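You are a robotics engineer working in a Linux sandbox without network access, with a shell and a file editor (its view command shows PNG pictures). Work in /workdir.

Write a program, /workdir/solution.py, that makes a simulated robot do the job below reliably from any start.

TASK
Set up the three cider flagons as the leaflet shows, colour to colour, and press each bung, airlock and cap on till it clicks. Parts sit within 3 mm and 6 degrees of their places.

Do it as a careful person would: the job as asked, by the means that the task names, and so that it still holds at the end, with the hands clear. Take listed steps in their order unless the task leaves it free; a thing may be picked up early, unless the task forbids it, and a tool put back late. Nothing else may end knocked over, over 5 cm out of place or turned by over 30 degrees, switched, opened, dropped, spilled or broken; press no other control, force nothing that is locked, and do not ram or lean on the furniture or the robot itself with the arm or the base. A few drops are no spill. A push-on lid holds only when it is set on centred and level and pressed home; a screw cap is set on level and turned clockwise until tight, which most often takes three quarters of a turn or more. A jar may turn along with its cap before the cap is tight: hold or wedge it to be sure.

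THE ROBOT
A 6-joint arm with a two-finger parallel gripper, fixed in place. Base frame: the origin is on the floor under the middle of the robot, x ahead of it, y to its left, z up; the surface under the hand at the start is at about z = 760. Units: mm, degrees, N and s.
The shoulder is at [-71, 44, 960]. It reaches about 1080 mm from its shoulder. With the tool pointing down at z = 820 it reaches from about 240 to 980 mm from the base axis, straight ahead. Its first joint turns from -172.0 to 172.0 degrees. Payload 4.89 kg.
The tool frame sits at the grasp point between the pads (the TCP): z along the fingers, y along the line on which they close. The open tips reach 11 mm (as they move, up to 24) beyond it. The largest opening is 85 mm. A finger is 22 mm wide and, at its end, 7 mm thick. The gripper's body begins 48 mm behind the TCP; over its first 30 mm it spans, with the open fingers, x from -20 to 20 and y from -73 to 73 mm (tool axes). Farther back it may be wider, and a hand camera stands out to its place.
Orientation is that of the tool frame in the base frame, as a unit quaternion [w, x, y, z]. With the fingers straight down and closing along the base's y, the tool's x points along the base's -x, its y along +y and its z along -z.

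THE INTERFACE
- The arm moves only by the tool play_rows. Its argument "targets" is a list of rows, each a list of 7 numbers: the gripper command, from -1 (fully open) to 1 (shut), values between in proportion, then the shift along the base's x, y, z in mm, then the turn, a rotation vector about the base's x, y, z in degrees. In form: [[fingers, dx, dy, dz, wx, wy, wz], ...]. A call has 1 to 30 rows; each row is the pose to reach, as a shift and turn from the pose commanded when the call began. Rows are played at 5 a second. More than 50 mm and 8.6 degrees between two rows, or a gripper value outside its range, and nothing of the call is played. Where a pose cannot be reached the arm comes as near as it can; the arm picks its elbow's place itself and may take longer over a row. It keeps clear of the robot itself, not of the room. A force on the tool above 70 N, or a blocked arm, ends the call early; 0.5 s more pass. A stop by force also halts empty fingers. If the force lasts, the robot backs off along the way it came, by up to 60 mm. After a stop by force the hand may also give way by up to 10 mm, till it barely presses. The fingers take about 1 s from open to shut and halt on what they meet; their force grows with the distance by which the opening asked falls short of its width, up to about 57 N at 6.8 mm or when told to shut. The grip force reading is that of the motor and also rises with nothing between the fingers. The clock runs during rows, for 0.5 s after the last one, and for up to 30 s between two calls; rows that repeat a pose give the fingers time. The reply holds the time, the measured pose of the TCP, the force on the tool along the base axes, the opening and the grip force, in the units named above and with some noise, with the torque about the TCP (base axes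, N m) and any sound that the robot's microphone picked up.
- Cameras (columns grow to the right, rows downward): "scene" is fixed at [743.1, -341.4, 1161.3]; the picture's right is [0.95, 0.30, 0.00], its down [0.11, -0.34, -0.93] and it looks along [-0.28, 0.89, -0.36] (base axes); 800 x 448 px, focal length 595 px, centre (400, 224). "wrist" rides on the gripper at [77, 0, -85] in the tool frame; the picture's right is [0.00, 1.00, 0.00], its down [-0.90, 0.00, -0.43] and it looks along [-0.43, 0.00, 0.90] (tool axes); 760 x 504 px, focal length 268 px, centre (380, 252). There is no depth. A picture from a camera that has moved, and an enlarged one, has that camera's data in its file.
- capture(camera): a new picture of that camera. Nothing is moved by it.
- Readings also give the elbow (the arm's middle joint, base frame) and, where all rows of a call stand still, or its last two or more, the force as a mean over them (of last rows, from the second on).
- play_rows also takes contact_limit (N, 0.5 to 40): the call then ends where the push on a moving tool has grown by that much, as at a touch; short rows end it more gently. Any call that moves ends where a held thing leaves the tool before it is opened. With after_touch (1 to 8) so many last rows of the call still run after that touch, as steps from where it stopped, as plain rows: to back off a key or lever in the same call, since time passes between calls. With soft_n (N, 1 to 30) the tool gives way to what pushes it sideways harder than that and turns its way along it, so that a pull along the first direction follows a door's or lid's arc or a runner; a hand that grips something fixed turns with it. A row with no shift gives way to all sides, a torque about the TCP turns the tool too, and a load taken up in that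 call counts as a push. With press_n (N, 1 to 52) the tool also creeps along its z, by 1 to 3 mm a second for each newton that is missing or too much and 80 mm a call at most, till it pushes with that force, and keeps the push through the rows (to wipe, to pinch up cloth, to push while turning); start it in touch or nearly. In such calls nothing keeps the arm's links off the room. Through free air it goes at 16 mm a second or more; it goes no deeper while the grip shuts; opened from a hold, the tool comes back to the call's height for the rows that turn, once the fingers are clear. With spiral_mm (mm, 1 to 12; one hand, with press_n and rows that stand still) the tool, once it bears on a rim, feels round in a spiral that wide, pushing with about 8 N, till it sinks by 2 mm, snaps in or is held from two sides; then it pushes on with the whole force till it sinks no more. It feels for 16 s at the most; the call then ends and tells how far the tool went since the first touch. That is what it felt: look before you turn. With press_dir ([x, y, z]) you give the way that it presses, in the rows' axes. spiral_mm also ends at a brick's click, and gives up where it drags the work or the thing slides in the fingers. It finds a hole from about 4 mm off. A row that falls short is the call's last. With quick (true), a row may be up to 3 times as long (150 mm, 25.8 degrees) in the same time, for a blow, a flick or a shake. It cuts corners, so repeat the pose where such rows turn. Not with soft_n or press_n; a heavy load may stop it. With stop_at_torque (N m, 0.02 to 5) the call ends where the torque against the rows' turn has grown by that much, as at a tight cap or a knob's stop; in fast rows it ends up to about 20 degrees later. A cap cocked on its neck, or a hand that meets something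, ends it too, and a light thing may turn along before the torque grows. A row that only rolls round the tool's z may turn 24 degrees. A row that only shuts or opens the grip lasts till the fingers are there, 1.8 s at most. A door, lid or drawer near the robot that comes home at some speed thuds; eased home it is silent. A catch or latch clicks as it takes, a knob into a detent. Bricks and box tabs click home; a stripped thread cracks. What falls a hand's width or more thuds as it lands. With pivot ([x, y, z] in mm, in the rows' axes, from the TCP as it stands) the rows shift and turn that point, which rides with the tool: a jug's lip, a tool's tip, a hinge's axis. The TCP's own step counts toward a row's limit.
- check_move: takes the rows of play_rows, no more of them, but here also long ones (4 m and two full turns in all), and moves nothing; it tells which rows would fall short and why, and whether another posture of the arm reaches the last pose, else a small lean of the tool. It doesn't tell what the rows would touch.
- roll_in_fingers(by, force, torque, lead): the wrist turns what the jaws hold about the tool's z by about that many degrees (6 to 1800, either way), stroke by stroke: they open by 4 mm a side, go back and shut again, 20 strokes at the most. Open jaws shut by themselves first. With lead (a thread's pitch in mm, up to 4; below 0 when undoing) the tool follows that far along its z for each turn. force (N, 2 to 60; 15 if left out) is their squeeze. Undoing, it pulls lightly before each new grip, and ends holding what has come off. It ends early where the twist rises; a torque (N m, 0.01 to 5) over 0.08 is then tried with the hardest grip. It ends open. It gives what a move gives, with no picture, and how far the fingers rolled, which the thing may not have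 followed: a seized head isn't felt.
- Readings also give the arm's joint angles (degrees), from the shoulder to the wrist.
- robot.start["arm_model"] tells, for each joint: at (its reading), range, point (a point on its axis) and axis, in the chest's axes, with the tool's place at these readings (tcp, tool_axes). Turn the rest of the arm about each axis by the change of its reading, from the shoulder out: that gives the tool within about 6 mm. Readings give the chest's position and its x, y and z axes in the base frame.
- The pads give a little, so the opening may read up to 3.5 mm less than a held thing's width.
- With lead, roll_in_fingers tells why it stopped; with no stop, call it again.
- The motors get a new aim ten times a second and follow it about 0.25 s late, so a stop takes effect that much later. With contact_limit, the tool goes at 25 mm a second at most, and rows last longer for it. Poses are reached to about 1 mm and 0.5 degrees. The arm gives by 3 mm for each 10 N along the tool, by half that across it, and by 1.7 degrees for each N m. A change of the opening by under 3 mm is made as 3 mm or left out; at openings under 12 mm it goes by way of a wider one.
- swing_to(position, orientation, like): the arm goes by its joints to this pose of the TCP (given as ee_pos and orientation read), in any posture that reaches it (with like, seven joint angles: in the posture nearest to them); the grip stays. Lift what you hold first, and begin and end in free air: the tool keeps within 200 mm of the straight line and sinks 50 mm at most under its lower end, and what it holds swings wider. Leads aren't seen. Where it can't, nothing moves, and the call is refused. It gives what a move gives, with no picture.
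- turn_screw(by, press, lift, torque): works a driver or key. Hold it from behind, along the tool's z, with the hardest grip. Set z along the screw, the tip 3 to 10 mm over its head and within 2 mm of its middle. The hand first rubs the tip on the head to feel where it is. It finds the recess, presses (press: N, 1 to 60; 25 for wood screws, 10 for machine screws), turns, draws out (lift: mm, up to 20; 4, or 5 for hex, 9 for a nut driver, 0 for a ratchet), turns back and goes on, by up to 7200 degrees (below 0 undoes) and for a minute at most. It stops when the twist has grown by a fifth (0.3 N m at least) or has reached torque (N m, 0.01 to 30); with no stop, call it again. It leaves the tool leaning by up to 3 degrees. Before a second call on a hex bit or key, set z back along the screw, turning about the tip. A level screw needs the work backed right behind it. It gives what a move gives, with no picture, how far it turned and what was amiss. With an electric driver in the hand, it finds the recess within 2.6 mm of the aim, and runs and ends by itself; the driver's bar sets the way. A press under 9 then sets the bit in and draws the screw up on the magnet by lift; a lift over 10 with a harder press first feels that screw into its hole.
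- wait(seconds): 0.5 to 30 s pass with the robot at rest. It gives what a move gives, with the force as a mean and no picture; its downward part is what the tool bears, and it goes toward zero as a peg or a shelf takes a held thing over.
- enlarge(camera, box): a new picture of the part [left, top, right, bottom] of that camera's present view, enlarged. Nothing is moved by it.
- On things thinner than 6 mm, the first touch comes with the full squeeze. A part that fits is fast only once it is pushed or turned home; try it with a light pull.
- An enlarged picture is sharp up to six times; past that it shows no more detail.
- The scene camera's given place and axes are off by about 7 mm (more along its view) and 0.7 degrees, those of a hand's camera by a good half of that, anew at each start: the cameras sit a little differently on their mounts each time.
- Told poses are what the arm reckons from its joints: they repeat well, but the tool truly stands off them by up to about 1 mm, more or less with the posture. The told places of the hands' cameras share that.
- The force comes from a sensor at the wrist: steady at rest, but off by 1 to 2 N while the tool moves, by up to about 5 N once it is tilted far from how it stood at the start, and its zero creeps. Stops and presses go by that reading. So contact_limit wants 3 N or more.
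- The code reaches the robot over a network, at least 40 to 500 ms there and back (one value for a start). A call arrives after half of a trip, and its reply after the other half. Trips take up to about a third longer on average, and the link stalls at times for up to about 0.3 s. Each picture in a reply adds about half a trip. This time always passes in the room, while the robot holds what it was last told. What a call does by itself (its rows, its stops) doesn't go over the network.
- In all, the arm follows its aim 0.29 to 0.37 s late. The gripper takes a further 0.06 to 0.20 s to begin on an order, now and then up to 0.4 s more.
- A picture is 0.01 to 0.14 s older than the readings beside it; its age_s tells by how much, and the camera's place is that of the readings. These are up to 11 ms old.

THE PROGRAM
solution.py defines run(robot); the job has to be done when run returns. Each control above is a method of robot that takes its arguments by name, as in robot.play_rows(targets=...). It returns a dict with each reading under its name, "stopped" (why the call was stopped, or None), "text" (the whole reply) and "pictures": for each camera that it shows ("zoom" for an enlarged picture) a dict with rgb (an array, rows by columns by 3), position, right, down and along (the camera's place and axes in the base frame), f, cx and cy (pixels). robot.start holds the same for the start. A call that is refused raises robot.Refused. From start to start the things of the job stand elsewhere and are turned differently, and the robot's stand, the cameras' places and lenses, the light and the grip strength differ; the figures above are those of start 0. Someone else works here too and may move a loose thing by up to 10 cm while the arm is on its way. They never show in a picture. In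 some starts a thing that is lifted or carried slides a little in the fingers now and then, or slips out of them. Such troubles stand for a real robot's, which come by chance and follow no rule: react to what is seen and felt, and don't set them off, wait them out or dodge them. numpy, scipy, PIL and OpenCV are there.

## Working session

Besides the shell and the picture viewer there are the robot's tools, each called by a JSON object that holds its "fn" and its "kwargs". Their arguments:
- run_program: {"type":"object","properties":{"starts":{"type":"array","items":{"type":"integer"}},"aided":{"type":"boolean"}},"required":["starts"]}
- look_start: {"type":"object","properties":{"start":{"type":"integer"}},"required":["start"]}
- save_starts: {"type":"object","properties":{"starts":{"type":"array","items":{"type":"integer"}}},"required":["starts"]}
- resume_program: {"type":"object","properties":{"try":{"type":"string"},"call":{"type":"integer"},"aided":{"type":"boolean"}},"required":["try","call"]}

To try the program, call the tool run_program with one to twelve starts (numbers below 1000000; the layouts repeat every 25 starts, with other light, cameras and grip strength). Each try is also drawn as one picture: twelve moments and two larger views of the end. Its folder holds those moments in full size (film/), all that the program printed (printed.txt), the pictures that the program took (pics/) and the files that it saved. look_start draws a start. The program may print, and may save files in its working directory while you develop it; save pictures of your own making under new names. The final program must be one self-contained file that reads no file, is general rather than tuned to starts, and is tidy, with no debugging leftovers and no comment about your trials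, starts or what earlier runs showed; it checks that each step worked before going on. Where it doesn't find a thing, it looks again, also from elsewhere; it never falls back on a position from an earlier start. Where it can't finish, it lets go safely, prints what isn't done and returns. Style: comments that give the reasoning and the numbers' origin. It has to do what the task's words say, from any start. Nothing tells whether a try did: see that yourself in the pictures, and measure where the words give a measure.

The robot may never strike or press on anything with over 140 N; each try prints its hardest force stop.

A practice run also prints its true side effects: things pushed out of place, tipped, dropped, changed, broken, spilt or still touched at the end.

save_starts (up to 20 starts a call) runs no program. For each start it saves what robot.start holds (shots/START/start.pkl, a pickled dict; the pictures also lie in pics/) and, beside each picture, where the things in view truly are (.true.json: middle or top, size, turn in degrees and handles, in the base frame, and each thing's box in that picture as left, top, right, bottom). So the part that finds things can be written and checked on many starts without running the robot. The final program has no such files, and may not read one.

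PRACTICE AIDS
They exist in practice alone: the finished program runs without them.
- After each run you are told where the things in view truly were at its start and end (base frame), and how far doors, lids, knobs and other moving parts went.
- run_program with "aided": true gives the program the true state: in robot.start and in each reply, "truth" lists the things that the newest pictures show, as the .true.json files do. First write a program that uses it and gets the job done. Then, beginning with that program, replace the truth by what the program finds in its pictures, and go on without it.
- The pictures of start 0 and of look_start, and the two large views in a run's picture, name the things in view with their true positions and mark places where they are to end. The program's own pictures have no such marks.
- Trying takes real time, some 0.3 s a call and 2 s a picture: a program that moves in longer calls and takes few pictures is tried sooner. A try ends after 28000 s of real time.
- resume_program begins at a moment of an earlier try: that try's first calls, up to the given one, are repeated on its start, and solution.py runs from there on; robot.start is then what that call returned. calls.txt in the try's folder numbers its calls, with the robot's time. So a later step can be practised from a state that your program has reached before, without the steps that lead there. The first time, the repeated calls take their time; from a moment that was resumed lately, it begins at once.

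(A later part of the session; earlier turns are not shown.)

```bash
cd /workdir && cat src/f_bench.py src/z_debug.py
```

```text
# ------------------------------------------------------------------------------------------
# Keeping track of the table
# ------------------------------------------------------------------------------------------

# In the tool's axes: the middle of the part of the hand's picture that the fingers leave free.
SIGHT = unit([-0.16, 0.0, 1.0])
# The tilt and height up to which a part seen from near by is taken to stand flat: three times
# what such a fit errs by, which is the more the shorter the part is.
SURELY_STANDING = {"flagon": (5, 4), "bung": (10, 4), "airlock": (0, 0), "cap": (8, 3)}


def from_about(wish):
    """A dislike for views from other sides than that heading."""
    return lambda side: abs(wrap(side - wish)) / 10


class Bench:
    """What is known of the things on the table, and the looks that keep it up to date."""

    def __init__(self, robot):
        self.robot, self.arm, self.camera = robot, Arm(robot), Camera()
        self.kinematics = self.arm.kinematics
        self.lens = View(robot.start["pictures"]["wrist"], self.camera)
        self.eye = compose(inverse(self.arm.pose), self.lens.told)
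        self.table = None
        self.fixed = []              # tray, its labels, leaflet and stand
        self.stacks = {}             # colour: the flagon in its well with all that is home on it
        self.home = set()            # (colour, kind) of the parts in the stacks
        self.loose = {}              # (colour, kind): each other part that has been found
        self.held = None             # the part in the fingers, with its pose in the tool's axes

    def things(self, *without):
        return [thing for thing in (*self.fixed, *self.stacks.values(), *self.loose.values())
                if thing not in without]

    def missing(self):
        return [key for key in product(COLOURS, KINDS) if key not in self.home and key not in self.loose]

    def seat(self, colour, kind):
        """The pose of a part that is home."""
        tray = self.table.tray
        label = next(thing for thing in self.fixed if thing.colour == colour)
        well = tray.world([WELL_PITCH * round(tray.local(label.middle)[0] / WELL_PITCH), 0, 0])
        x, y, _ = self.stacks[colour].pose[0] if colour in self.stacks else well
        return np.array([x, y, self.table.level + SEATED[kind]]), turn(UP * self.front)

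    def proud(self, part):
        """How far a part stands above its seat; inf if it isn't over it and upright."""
        x, y, z = part.pose[0] - self.seat(*part.key)[0]
        return z if np.hypot(x, y) < 3 and angle_between(part.axis, UP) < 8 else np.inf

    def go(self, *goals):
        """Goes to the first of the poses to which there is a clear way, and returns its number."""
        relief, gap = self.table.relief(self.things()), round(max(self.arm.opening, self.arm.gap))
        for number, goal in enumerate(goals):
            poses = route(self.kinematics, relief, self.arm.aim, goal, gap, self.held)
            if poses:
                self.move(poses, step=25.0 if self.held else 45.0, rest=2)
                return number
        raise Trouble("the arm finds no clear way")

    def move(self, poses, **options):
        stop = self.arm.follow(poses, **options)
        if stop:
            raise Trouble(stop)

    def look(self, about=None):
        """A picture from the hand. About a thing it is enlarged, with 25 mm of its surroundings."""
        if about is None:
            picture = self.arm.listen(self.robot.capture(camera="wrist"))["pictures"]["wrist"]
        else:
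            lens = self.lens
            lens.told = compose(self.arm.pose, self.eye)
            pixels, depth = lens.project(about.corners)
            span = np.ptp(pixels, axis=0) + 2 * 25 * lens.f / depth.mean()
            half = lens.size / 2 * np.clip(np.max(span / lens.size), 0.2, 1.0)
            middle = np.clip((pixels.min(axis=0) + pixels.max(axis=0)) / 2, half, lens.size - half)
            box = np.concatenate([middle - half, middle + half]).astype(int).tolist()
            picture = self.arm.listen(self.robot.enlarge(camera="wrist", box=box))["pictures"]["zoom"]
        view = View(picture, self.camera)
        view.hand = Thing("hand", None, compose(view.told, inverse(self.eye)),
                          hand_shape(round(min(self.arm.gap, FULL_GAP))))
        return view

    def face(self, target, slope, distance, dislike, subject=None):
        """Takes the camera to look at a point from about that slope (off the vertical) and distance,
        from the side that is least disliked and not hidden. Returns that side's heading."""
        relief, others = self.table.relief(self.things()), self.table.relief(self.things(subject))
        wishes = []
        for side, (steeper, farther) in product(range(0, 360, 15), np.ndindex(4, 3)):
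            off = np.radians(slope * (1 - 0.3 * steeper))
            way = np.sin(off) * heading(side) + np.cos(off) * UP
            hidden = subject and others.depth(target + np.outer(np.arange(20, 200, 6), way), 5).max() > 0
            wishes.append((dislike(side) + slope / 12 * steeper + 1.5 * farther + 8.0 * bool(hidden),
                           side, way, distance * (1 + 0.3 * farther)))
        gap, found = round(self.arm.opening), []
        for handicap, side, way, far in sorted(wishes, key=lambda wish: wish[0]):
            if len(found) > 3 and handicap > found[3][0]:
                break
            turns = [shortest_turn(tool_down(yaw) @ SIGHT, -way) @ tool_down(yaw) for yaw in range(0, 360, 30)]
            poses = [(target + far * way - axes @ self.eye[0], axes) for axes in turns]
            for effort, pose in sorted(zip(map(self.effort, poses), poses), key=lambda pair: pair[0]):
                # 20 mm more room below than a grasp asks for.
                stops = [(shifted(pose, -20 * UP), gap), (pose, gap)]
                if effort < np.inf and (cost := tightness(self.kinematics, relief, stops, 0.0)) < np.inf:
                    found = sorted([*found, (handicap + effort + cost, side, pose)], key=lambda f: f[0])
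                    break
        return found[self.go(*(pose for _, _, pose in found[:6]))][1]

    def effort(self, pose):
        """The quarter turns that the busiest joint makes on the way to a pose; inf if out of reach."""
        now, then = self.kinematics.joints(self.arm.aim, slack=np.inf), self.kinematics.joints(pose)
        return np.inf if then is None else 0.0 if now is None else np.abs(then - now).max() / 90

    def ring(self, middle, sides, slope, distance):
        """Views of a point from several sides, as far as these can be reached."""
        views = []
        for side in sides:
            self.face(middle, slope, distance, from_about(side))
            views.append(self.look())
        return views

    def find_furniture(self):
        """Finds the tray, the leaflet and the stand, and the parts that show at a first survey."""
        scene = View(self.robot.start["pictures"]["scene"], Camera())
        scene.camera.learn_mat([scene.rgb])
        # Nothing is known yet of what stands about the hand, so it first goes straight up.
        point, axes = self.arm.aim
        self.move([(np.array([*point[:2], max(point[2], TABLE_GUESS + 375)]), axes)], rest=2)
        for place in places_to_search(scene):
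            self.table = Table(Thing("tray", None, (np.array([*place[:2], TABLE_GUESS]), np.eye(3))))
            try:
                views = self.ring(place, [heading_of(self.kinematics.base - place)], 15, 480)
                self.camera.learn_mat([views[0].rgb])
            except Trouble:
                continue
            self.fixed = find_tray(views, place) or []
            if self.fixed:
                break
        else:
            raise Trouble("the tray is not to be seen")
        tray = self.fixed[0]
        self.table = Table(tray)
        views += self.ring(self.middle, self.front + np.arange(0, 360, 60), 30, 520)
        self.camera.learn_mat([view.rgb for view in views])
        fit(self.fixed, views, reaches=(15, 12, 8, 5, 3, 2, 2), calibrate=True)
        leaflet = find_leaflet(views, tray)
        more = [thing for thing in (leaflet, find_stand(views, tray, [leaflet] * bool(leaflet))) if thing]
        fit(more, views, self.fixed, reaches=(15, 10, 6, 4, 3))
        self.fixed += more
        self.find_missing(views)
        self.table.learn_clutter(views, self.things())
        # Near views with the hand leaning every way tell the camera's mount from the table's level.
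        views += self.ring(tray.middle, self.front + np.array([-100, -35, 35, 100]), 45, 300)
        fit(self.things(), views, reaches=(4, 3, 2, 1.5), calibrate=True)
        self.find_missing(views)

    @property
    def front(self):
        """The heading of the tray's side with the colour labels."""
        return heading_of(-self.table.tray.pose[1][:, 1])

    @property
    def middle(self):
        """The middle of the working space, which the leaflet bounds at the back."""
        return self.table.tray.world([0, -60, 0])

    def find_missing(self, views):
        self.table.learn_mat(views)
        for kinds, colour in product((KINDS[:1], KINDS[1:]), COLOURS):
            wanted = [kind for kind in kinds if (colour, kind) in self.missing()]
            found = find_parts(colour, wanted, views, self.table, self.things()) if wanted else {}
            for kind, part in found.items():
                self.loose[colour, kind] = part
                if kind == "flagon":
                    read_label(part, views, self.things(part))

    def forget_moved(self, views):
        """Forgets the parts whose places are in plain view and empty. Returns them."""
        shifts = np.array(list(product((-3, 0, 3), (-3, 0, 3), (0,))), float)
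        gone = []
        for key, part in self.loose.items():
            others = self.things(part)
            shown = sum(len(entry[1]) for view in views for entry in outline(view, part, others)
                        if entry[0] == part.colour)
            if shown >= 20 and support(part, views, others, shifts).max() < 0.2:
                gone.append(key)
        return [self.loose.pop(key) for key in gone]

    def search(self, attempt):
        """Surveys the table again: first as a whole, then its quarters from nearer by."""
        if attempt % 2 == 0:
            views = self.ring(self.middle, self.front + 20 * attempt + np.arange(30, 390, 60), 30, 520)
        else:
            views = []
            for side in self.front + 20 * attempt + np.arange(25, 385, 90):
                views += self.ring(self.middle + 230 * heading(side), side + np.array([90, 180, 270]), 30, 380)
        self.forget_moved(views)
        self.find_missing(views)
        self.table.learn_clutter(views, self.things())

    def close_views(self, thing, target, slope, dislike):
        """Goes to two near views at right angles. Returns their whole and their enlarged pictures."""
        whole, enlarged = [], []
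        for _ in range(2):
            first = self.face(target, slope, 190 + thing.size, dislike, thing)
            whole.append(self.look())
            enlarged.append(self.look(thing))

            def dislike(side, first=first):
                return 6 * abs(heading(side) @ heading(first))
        return whole, enlarged

    def inspect(self, key):
        """Looks closely at a loose part, and returns it with its exact pose."""
        colour, kind = key
        for _ in range(3):
            part = self.loose[key]
            was, others = part.middle, self.things(part)
            # On a flagon, which has its own colour, a part shows only from the side.
            slope = 55 if was[2] > self.table.level + 120 else 30
            whole, views = self.close_views(part, was, slope, lambda side: 0.0)
            part.freedom = LOOSE
            if refit(part, views, others, 8) < 0.65:   # moved, or mistaken from afar
                other = find_parts(colour, [kind], whole + views, self.table, others).get(kind)
                if other:
                    other.freedom = LOOSE
                    refit(other, whole + views, others, 5)
                    self.loose[key] = part = max(part, other, key=lambda p: support(p, whole + views, others))
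            if support(part, whole + views, others)[0] < 0.3 or self.is_inside_stack(part):
                del self.loose[key]
                raise Trouble(f"the {part} is no longer where it was seen")
            gone = self.forget_moved(whole)
            if gone:
                raise Trouble(f"the {gone[0]} is no longer where it was seen")
            if np.linalg.norm(part.middle - was) < 15:                 # so it was in the enlargements
                settle(part, self.table.relief(self.fixed, clutter=False), *SURELY_STANDING[kind])
                near = [other for other in self.loose.values() if other is not part
                        and np.linalg.norm(other.middle - was) < part.size + other.size + 50]
                fit([part, *near], views + whole, self.things(part, *near), reaches=(2.5, 2, 1.5))
                if kind == "flagon":
                    self.find_label(part, views)
                return part
        raise Trouble(f"the {part} does not keep still")

    def is_inside_stack(self, part):
        """A flagon's neck can pass for a part of its colour, but lower than a part can get."""
        if part.colour not in self.stacks:
            return False
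        x, y, z = self.stacks[part.colour].local(part.middle)
        return np.hypot(x, y) < 30 and z + WELL_FLOOR < SEATED[part.kind] + LENGTH[part.kind] / 2 - 5

    def find_label(self, flagon, views):
        """Goes round a flagon till its label has been seen."""
        for _ in range(4):
            self.face(flagon.world(45 * UP), 50, 260, from_about(heading_of(flagon.pose[1][:, 0])), flagon)
            views = views + [self.look(flagon)]
            if read_label(flagon, views, self.things(flagon)) > 0.4:
                return

    def inspect_stack(self, colour):
        """Places a stack and its label exactly. Its top shows against the room only from the side."""
        stack = self.stacks[colour]
        top, others = stack.world(UP * (2 * stack.local_middle[2] - 25)), self.things(stack)
        _, views = self.close_views(stack, top, 55, from_about(self.front + 45))
        stack.freedom = np.array([2.0, 2.0, 0.0, 0.0, 0.0, 0.0])
        fit([stack], views, others, reaches=(4, 2.5, 1.5))
        if support(stack, views, others)[0] < 0.3:
            del self.stacks[colour]
            self.home -= {(colour, kind) for kind in KINDS}
            raise Trouble(f"the {stack} is not in its well")
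        if read_label(stack, views, others) < 0.9:
            self.find_label(stack, views)
        return stack

    def check_grip(self):
        if self.held and not self.arm.grips:
            raise Trouble(f"the {self.held} has slipped out of the fingers")

    def look_at_held(self):
        """Measures how the part sits in the fingers, where it may have slid or swivelled."""
        self.check_grip()
        view = self.look(self.held.at(compose(self.arm.pose, self.held.pose)))
        part = self.held.at(compose(view.hand.pose, self.held.pose))
        self.held.pose = compose(inverse(view.hand.pose), fit_in_fingers(part, view, self.arm.gap, self.things()))


# ---- development only
import pickle, time, traceback, os
np.set_printoptions(precision=1, suppress=True, linewidth=200, legacy='1.25')
LOG = []; TRUTH = {'now': [], 'clock': 0}; CALL = [0]; JOB = []
SAY = open('say.txt', 'w'); TRACE = open('trace.txt', 'w')
class Spy:
    def __init__(s, r): s._r = r; s.start = r.start; s.Refused = r.Refused
    def __getattr__(s, n):
        f = getattr(s._r, n)
        def g(**kw):
            out = f(**kw); CALL[0] += 1
            if out.get('pictures') and 'truth' in out: TRUTH['now'] = out['truth']
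            TRUTH['clock'] = out.get('clock') or TRUTH['clock']
            extra = [l for l in out['text'].splitlines() if l.startswith('heard')]
            if n == 'play_rows':
                r = np.array(kw['targets'][-1]); aim = JOB[0].arm.aim[0] + r[1:4]
                print(CALL[0], 't%.1f' % TRUTH['clock'], 'n%d' % len(kw['targets']), 'd', r[1:4], 'at', np.array(out['ee_pos']), 'miss', out['ee_pos'] - aim, 'F', np.array(out.get('mean force') or out['force']),
                      'T', out['wrist_torque'], 'gap %.1f/%.0f' % (out['finger_gap'], out['gripper_force']), kw.get('contact_limit', ''), (out['stopped'] or '')[:60], *extra, file=TRACE, flush=True)
                if extra or out['stopped'] and 'as much as was asked' not in out['stopped']:
                    say('   !', extra, (out['stopped'] or '')[:150], 'F', out['force'])
            return out
        return g
def say(*a): print('%d t%.0f' % (CALL[0], TRUTH['clock']), *a, flush=True, file=SAY)
_print = print
def print(*a, **k):
    _print(*a, **k) if 'file' in k else (_print(CALL[0], *a), say('>>>', *a))
def err(thing):
    nm = {'flagon': 'stoneware flagon', 'cap': 'dust cap', 'stand': 'airlock stand'}.get(thing.kind, thing.kind)
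    if thing.kind == 'flagon': thing = Thing('flagon', thing.colour, thing.pose)
    ts = [t for t in TRUTH['now'] if t['name'] == nm]
    if not ts: return 'tilt %.0f' % angle_between(thing.axis, UP)
    t = min(ts, key=lambda t: np.linalg.norm(t['centre'] - thing.middle))
    s = 'err %s tilt %.0f/%d' % (thing.middle - t['centre'], angle_between(thing.axis, UP), t['tilt'])
    if thing.kind == 'flagon':
        s += ' label %.0f' % wrap(heading_of(thing.pose[1][:, 0]) - t['yaw'] + 90)
        s += ''.join(' bungrel %.0f' % ((b['yaw'] - t['yaw'] + 45) % 90 - 45) for b in TRUTH['now'] if b['name'] == 'bung' and np.hypot(*np.subtract(b['centre'], t['centre'])[:2]) < 5)
    return s
def dump(t): return None if t is None else (t.kind, t.colour, t.pose, len(t.pieces), t.freedom)
def hook(name, after=None, before=None):
    f = getattr(Job, name)
    def g(self, *a, **k):
        if before: before(self, *a)
        r = f(self, *a, **k)
        if after: after(self, r, *a)
        return r
    setattr(Job, name, g)
def logview(j, v, about=None):
    LOG.append(dict(call=CALL[0], zoom=about is not None, told=v.told, f=v.f, centre=v.centre, hand=v.hand.pose, gap=j.arm.gap, mount=j.camera.mount.copy(), mat=j.camera.mat,
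                    about=dump(about), things=[dump(t) for t in j.things()], held=dump(j.held), truth=TRUTH['now']))
hook('look', logview)
hook('work', before=JOB.append)
hook('find_furniture', lambda j, r: say('survey: level %.1f' % j.table.level, 'mount', j.camera.mount.round(2).tolist(), 'missing', j.missing(), 'cpu %.0f' % time.process_time()))
hook('search', lambda j, r, a: say('search', a, 'missing', j.missing()))
MATCH = [0]
hook('inspect', lambda j, r, k: say('inspect', r, 'at', j.table.tray.local(r.middle), err(r), 'm%.2f' % MATCH[0], 'free' if r.freedom is LOOSE else ''))
hook('inspect_stack', lambda j, r, c: say('  stack', c, 'astray %.1f' % j.astray(c), err(r), j.table.tray.local(r.pose[0])))
hook('park', before=lambda j, k: say('PARK', k))
hook('take', before=lambda j, p, t: say('  take cost %.1f lean %.0f/%.0f open %d/%d' % (t.cost, angle_between(t.take[1][:, 2], -UP), angle_between(t.leave[1][:, 2], -UP), t.take_opening, t.leave_opening)))
def b_held(j): j._h = j.held.at(j.held.pose)
hook('look_at_held', lambda j, v: say('  held gap %.1f/%.0fN' % (j.arm.gap, j.arm.reading['gripper_force']), 'm%.2f' % MATCH[0], 'moved', j.held.middle - j._h.middle, rotvec(j.held.pose[1] @ j._h.pose[1].T), err(j.held.at(compose(j.arm.pose, j.held.pose)))), b_held)
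def stack_err(j):
    s = j.held and j.stacks.get(j.held.colour)
    return 'stack %s %s' % (j.table.tray.local(s.pose[0])[:2], err(s)[:20]) if s else ''
hook('sink', lambda j, r, *a: say('  sunk to %.1f' % r, 'F', j.arm.force, 'gap', j.arm.gap, stack_err(j)))
hook('hand_at', lambda j, r, p, h, *a: say('  hand at', p, h, 'lean %.0f' % angle_between(r[1][:, 2], -UP)))
hook('press', lambda j, r, p: say('  pressed', p, 'clicked' if j.has_clicked(p) else 'SILENT'))
hook('turn_home', lambda j, r, p: say('  turned home', p))
hook('put_aside', before=lambda j: say('PUT ASIDE', j.held))
hook('put_down', before=lambda j: say('PUT DOWN', j.held))
hook('ways_to_leave', lambda j, r, *a: r and say('  replanned', len(r), '%.1f' % min(w[0] for w in r)))
_refit, _read = refit, read_label
def refit(*a, **k):
    MATCH[0] = _refit(*a, **k); return MATCH[0]
def read_label(*a):
    r = _read(*a); say('  label %.2f' % r, a[0].colour, err(a[0])); return r
_run = run
def run(robot):
    try: _run(Spy(robot))
    except Exception: print(traceback.format_exc())
    pickle.dump(LOG, open('log.pkl', 'wb')); print('end t %.0f cpu %.0f' % (TRUTH['clock'], time.process_time()))
```

```bash
cd /workdir && cat src/e_plan.py; cat ed.py; ls runs | tail -20
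```

```text
# ------------------------------------------------------------------------------------------
# Keeping clear. The room is a relief: the height of whatever is highest over each spot.
# The hand and the arm stay above it, so straight up is always a safe way out.
# ------------------------------------------------------------------------------------------

# Margins (mm) for the fingertips, the rest of the hand and the arm, from tight to roomy, and
# what each grade costs in the choice of a grasp.
GRADES = (((1, 5, 10), 8.0), ((2, 5, 18), 3.0), ((5, 10, 18), 0.8), ((10, 18, 28), 0.0))
MARGINS = (0, 1, 2, 5, 10, 18, 28)


class Relief:
    def __init__(self, plan, heights):
        self.plan, self.grown = plan, {0: heights}

    def depth(self, points, margin):
        """How deep each point lies under the relief, once that is widened by the margin."""
        for less, more in zip(MARGINS, MARGINS[1:MARGINS.index(margin) + 1]):
            if more not in self.grown:
                disc = np.hypot(*np.mgrid[less - more:more - less + 1, less - more:more - less + 1])
                self.grown[more] = cv2.dilate(self.grown[less], np.uint8(disc < more - less + 0.3))
        cells = np.clip(self.plan.cells(points) + 0.5, 0, self.plan.count - 1).astype(int)
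        return self.grown[margin][cells[..., 1], cells[..., 0]] - points[..., 2]


class Table:
    """The table's level, the mat on it, and the clutter: all that is not modelled as a thing."""

    def __init__(self, tray):
        self.tray = tray
        self.fine, self.coarse = Plan(tray.pose[0], 560, 1), Plan(tray.pose[0], 560, 4)
        self.on_mat = np.zeros((self.coarse.count,) * 2, bool)
        self.clutter = 300.0                           # till it has been seen: higher than the leaflet
        self.stamps = {}

    @property
    def level(self):
        return self.tray.pose[0][2]

    def learn_mat(self, views):
        self.on_mat |= mat_outline(self.coarse.paint(views, "mat", self.level) > 0.5)

    def learn_clutter(self, views, things):
        """On the mat, clutter reaches up to where some view first sees past it. Beside the mat
        nothing is known, so the relief rises there to the height of fruit and tumblers."""
        plan = self.coarse
        empty = [view.map("clear") * ((view.map("mat") > 0.4) | silhouettes(view, things, 3))
                 for view in views]
        solid, height = self.on_mat.copy(), np.zeros(self.on_mat.shape, np.float32)
        for z in range(2, 280, 12):
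            points = plan.points(self.level + z)[solid]
            solid[solid] = np.max([view.sample(mask, view.project(points)[0])
                                   for view, mask in zip(views, empty)], axis=0) < 0.5
            # What is under 20 mm across is a shadow or an outline.
            solid = ndimage.binary_opening(solid, np.ones((5, 5)))
            height[solid] = z + 12
        outside = plan.cell * ndimage.distance_transform_edt(~self.on_mat)
        height = np.where(self.on_mat, height, np.minimum(25 + 0.8 * outside, 150)).astype(np.float32)
        cells = np.rint(plan.cells(self.fine.points(0.0))).astype(int)
        self.clutter = height[cells[..., 1], cells[..., 0]]

    def _stamp(self, thing):
        """The window of the fine grid that a thing covers, and its top's height in there."""
        key = thing.size, thing.pose[0].tobytes(), thing.pose[1].tobytes()
        if key not in self.stamps:
            corners = self.fine.cells(thing.corners)
            low, high = (np.clip(end, 0, self.fine.count - 1).astype(int)
                         for end in (corners.min(axis=0), corners.max(axis=0) + 2))
            window = np.s_[low[1]:high[1], low[0]:high[0]]
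            above = thing.local(self.fine.place(*np.mgrid[window], 2000.0))
            down = -UP[None] @ thing.pose[1]
            top = 2000.0 - np.min([piece.entry(above.reshape(-1, 3), down) for piece in thing.pieces],
                                  axis=0).reshape(above.shape[:2])
            if thing.kind == "tray":
                across = np.min([np.hypot(above[..., 0] - x, above[..., 1])
                                 for x in WELL_PITCH * np.arange(-1, 2)], axis=0)
                top[across < WELL_RADIUS] = self.level + WELL_FLOOR
            self.stamps[key] = window, top
        return self.stamps[key]

    def relief(self, things, clutter=True):
        heights = np.full((self.fine.count,) * 2, self.level + self.clutter * clutter, np.float32)
        for thing in things:
            window, top = self._stamp(thing)
            heights[window] = np.maximum(heights[window], top)
        return Relief(self.fine, heights)


@cache
def hand_skin(gap):
    """Points on the fingertips, and more thinly on the rest of the hand."""
    pieces = hand_shape(gap)
    tips = [pieces[i] for i in (0, 1, 4, 5)]
    return (np.vstack([piece.skin(5.0) for piece in tips]),
            np.vstack([piece.skin(16.0) for piece in pieces if piece not in tips]))


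# The lower half of a ball, as directions from its middle.
UNDERSIDE = np.array([-UP] + [heading(a) * np.cos(dip) - UP * np.sin(dip)
                              for a in range(0, 360, 45) for dip in (0.1, 0.8)])


def arm_skin(kinematics, joints):
    centres, radii = kinematics.balls(joints)
    # The four balls at the shoulder stay within the robot's own stand.
    return (centres[4:, None] + radii[4:, None, None] * UNDERSIDE).reshape(-1, 3)


def placed(pose, points):
    return pose[0] + points @ pose[1].T


def backed_off(pose, distance):
    return shifted(pose, -distance * pose[1][:, 2])


def tightness(kinematics, relief, stops, worst=np.inf):
    """What it costs to put the hand at these (pose, gap) stops: inf if it touches or can't reach,
    or if the cost would be above `worst`."""
    tips = np.vstack([placed(pose, hand_skin(gap)[0]) for pose, gap in stops])
    # Downward the fingertips need just 2 mm, for they have to reach round flat things.
    grades = list(takewhile(lambda grade: relief.depth(tips, grade[0][0]).max() < 0.2 - min(grade[0][0], 2),
                            [grade for grade in GRADES if grade[1] <= worst]))
    joints = [kinematics.joints(pose) for pose, _ in (stops[0], stops[-1]) if grades]
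    if not grades or any(q is None for q in joints):
        return np.inf
    hand = np.vstack([placed(pose, hand_skin(gap)[1]) for pose, gap in stops])
    arm = np.vstack([arm_skin(kinematics, q) for q in joints])
    # The last 15 degrees before a joint's limit leave little room for corrections.
    spare = np.minimum(joints - kinematics.limits[:, 0], kinematics.limits[:, 1] - joints).min()
    for margins, cost in reversed(grades):
        if all(relief.depth(points, margin).max() < -margin
               for points, margin in zip((hand, arm), margins[1:])):
            return cost + 3.0 * ramp(spare, 15.0, 0.0)
    return np.inf


def path_through(kinematics, relief, stations, gap, load, margins):
    """Poses through the stations: straight up as far as needed, across with all joints turning
    evenly, and straight down. None where that is out of reach."""
    corners = [kinematics.joints(pose, slack=10) for pose in stations]
    if any(q is None for q in corners):
        return None
    joints = []
    for (start, goal), (first, last) in zip(pairwise(stations), pairwise(corners)):
        count = int(max(np.abs(last - first).max() / 5, np.linalg.norm(goal[0] - start[0]) / 25)) + 1
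        joints += list(np.linspace(first, last, count + 1))
    poses = [stations[0]] + [kinematics.pose(q) for q in joints[1:-1]] + [stations[-1]]
    (tips, hand), (near, far) = hand_skin(gap), margins
    skins = [(tips, near), (hand, far)]
    if load:
        skins.append((load.corners, near))
    if load and load.kind == "flagon":                 # it is full: keep it upright all the way
        poses[1:-1] = [(point, shortest_turn(axes @ load.axis, UP) @ axes) for point, axes in poses[1:-1]]
    for _ in range(3):                                 # lifting moves the arm's links, so check again
        lack = np.array([max(relief.depth(arm_skin(kinematics, q), far).max(),
                             *(relief.depth(placed(pose, points), margin).max() for points, margin in skins))
                         for pose, q in zip(poses, joints)]) + near
        heights = ndimage.maximum_filter1d([point[2] for point, _ in poses] + np.maximum(lack, 0), 3)
        # One rise and one descent, without bobbing in between.
        heights = np.minimum(np.maximum.accumulate(heights), np.maximum.accumulate(heights[::-1])[::-1])
        poses = [(np.array([*point[:2], z]), axes) for (point, axes), z in zip(poses, heights)]
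        joints = [kinematics.joints(pose, slack=8) for pose in poses]
        if any(q is None for q in joints):
            return None
        if lack.max() < 1:
            break
    # The arm lags by two rows; standing that long at the corners keeps it from cutting them.
    return poses[:1] * 2 + poses + poses[-1:] * 2 + stations[-1:]


def route(kinematics, relief, start, goal, gap, load=None):
    """A clear way from start to goal, or None. `load` is the thing carried, with its pose in the
    tool's axes; it is taken round tall things rather than over them."""
    def rise(poses):
        return max(point[2] for point, _ in poses) - max(start[0][2], goal[0][2])

    def effort(poses):
        return sum(np.linalg.norm(b[0] - a[0]) for a, b in pairwise(poses)) + 3 * rise(poses)

    first, last = kinematics.joints(start, slack=10), kinematics.joints(goal, slack=2)
    if first is None or last is None:
        return None
    for margins in ((18, 28), (10, 18), (5, 10)):      # for the fingertips, and for all behind them
        ways = [path_through(kinematics, relief, [start, goal], gap, load, margins)]
        if not ways[0] or (load and rise(ways[0]) > 60):
            for share, side, far in product((0.2, 0.5, 0.8), range(0, 360, 45), (130, 260)):
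                bend = shifted(kinematics.pose(first + share * (last - first)), far * heading(side))
                ways.append(path_through(kinematics, relief, [start, bend, goal], gap, load, margins))
        if any(ways):
            return min(filter(None, ways), key=effort)
    return None


# ------------------------------------------------------------------------------------------
# Grasps
# ------------------------------------------------------------------------------------------

SPARES = ((9, 0.0), (5, 0.7), (3, 2.0))     # room between each open pad and the part, and its cost
BACK_OFF = 40.0                             # the straight approach, longer than any part is gripped
# From so high a held part shows clear of its seat; the full flagon just has to clear the tray.
HOVER = {"flagon": 40.0, "bung": 75.0, "airlock": 75.0, "cap": 75.0}
SPINS = {spin: turn(UP * spin) for spin in range(0, 360, 15)}


class Grasp:
    """The tool's pose in a part's axes. Turned about the part's axis it is just as good."""

    def __init__(self, pose, width, cost):
        self.width, self.cost, self.slant = width, cost, angle_between(pose[1][:, 2], -UP)
        self.poses = [(spin @ pose[0], spin @ pose[1]) for spin in SPINS.values()]


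@cache
def grasps(kind):
    """Grasps across the part's axis at every slant, the better the more of it the pads cover."""
    low, high, width, spots = GRIPPED[kind]
    along, tip, found = np.outer(np.arange(low + 0.5, high), UP), tip_reach(width), []
    for slant in range(-60, 61, 15) if kind == "flagon" else range(-165, 181, 15):
        axes = tool_down(0, slant)
        for spot, depth, aside in product(spots, (3.5, 5, 8, 12), (-6, 0, 6)):
            point = UP * spot + axes @ [aside, 0, depth - tip]
            x, _, z = ((along - point) @ axes).T
            # The pad is 22 mm wide; its outer 2 mm and its last millimetre don't count.
            covered = np.sum((np.abs(x) < 9) & (z < tip - 1) & (z > tip - 35))
            corners = point + np.array([(11, 0, tip), (-11, 0, tip)]) @ axes.T
            if covered >= 8 and (kind != "flagon" or corners[:, 2].min() > low):
                cost = 0.4 * max(0, min(18, high - low) - covered) + 0.15 * abs(aside)
                # With the camera on the side of its lower end, that end can be seen going in.
                found.append(Grasp((point, axes), width, cost + 0.1 * (12 - depth) + 1.0 * (slant > 20)))
    if kind == "airlock":
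        # Where its sides can't be got at, an airlock is taken end to end. Pads that go 13 mm past its
        # axis bear well on the cup's rim below as well as above; with 7 mm their corners just do.
        for side, (depth, cost) in product((-1, 1), ((13, 6.0), (10, 7.0), (7, 9.0))):
            axes = turn([90 * side, 0, 0]) @ tool_down(0)
            found.append(Grasp((UP * 35 + axes @ [0, 0, depth - tip_reach(70)], axes), 70, cost))
    return found


def lean_cost(degrees):
    """A leaning hand needs more room and sees less."""
    return 2.0 * (degrees / 45.0) ** 2


def holds(kinematics, grasp, part_pose, relief, limit, liking=None):
    """The ways to take or leave a part at a pose with this grasp that cost less than the limit:
    {spin about the part's axis: (cost, tool pose, opening)}."""
    found = {}
    for spin, tool in zip(SPINS, (compose(part_pose, pose) for pose in grasp.poses)):
        lean = np.degrees(np.arccos(np.clip(-tool[1][2, 2], -1, 1)))
        base = lean_cost(lean) + 6.0 * abs(tool[1][2, 1])     # pads that don't close level push it about
        if lean > 110 or base > limit or relief.depth(placed(tool, hand_skin(grasp.width)[0]), 1).max() > 0:
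            continue
        if kinematics.joints(shifted(tool, max(HOVER.values()) * UP)) is None:
            continue
        base += liking(tool) if liking else 0.0
        for spare, price in SPARES:
            opening, best = min(grasp.width + 2 * spare, 85), found.get(spin, (limit,))[0]
            if base + price < best:
                stops = [(tool, grasp.width)] + [(backed_off(tool, way), opening)
                                                 for way in (0, 7, 15, 25, BACK_OFF)]
                cost = base + price + tightness(kinematics, relief, stops, best - base - price)
                if cost < best:
                    found[spin] = cost, tool, opening
    return found


class Transfer(NamedTuple):
    cost: float
    width: float                 # of the part between the pads
    take: tuple                  # the tool's pose and opening at the part
    take_opening: int
    leave: tuple                 # and at the goal
    leave_opening: int


def plan_transfer(kinematics, part, goal, relief, limit=30.0, likings=(None, None)):
    """The cheapest grasp that suits both the part's pose and the goal, or None."""
    labelled = part.kind == "flagon"
    poses = [pose if labelled else (pose[0], axes_about(pose[1][:, 2])) for pose in (part.pose, goal)]
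    tilts = [angle_between(pose[1][:, 2], UP) for pose in poses]

    def least(grasp):
        """The cost that the two leans alone come to."""
        leans = [abs(grasp.slant - tilt) for tilt in tilts]
        return grasp.cost + sum(map(lean_cost, leans)) if leans[0] < 80 else np.inf

    best = None
    for grasp in sorted(grasps(part.kind), key=least):
        if least(grasp) >= limit:
            break
        takes = holds(kinematics, grasp, poses[0], relief,
                      limit - grasp.cost - lean_cost(abs(grasp.slant - tilts[1])), likings[0])
        if not takes:
            continue
        left = limit - grasp.cost - min(cost for cost, _, _ in takes.values())
        leaves = holds(kinematics, grasp, poses[1], relief, left, likings[1])
        for spin, other in product(takes, leaves):
            # A flagon set down with its label astray has to be turned afterwards.
            cost = grasp.cost + takes[spin][0] + leaves[other][0] + 8.0 * (labelled and spin != other)
            if cost < limit:
                best, limit = Transfer(cost, grasp.width, *takes[spin][1:], *leaves[other][1:]), cost
    return best
def sub(f,a,b,n=1):
    f='/workdir/src/'+f; s=open(f).read(); assert s.count(a)>=1,(f,a)
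    if n==1: assert s.count(a)==1,(f,a,s.count(a))
    open(f,'w').write(s.replace(a,b))
013_start3
014_start3
015_start0
015_start16
015_start3
015_start6
016_start3
017_start3
018_start3
019_start3
020_start3
021_start3
022_start3
023_start3
024_start3
025_start3
026_start1
026_start13
026_start2
026_start8
```

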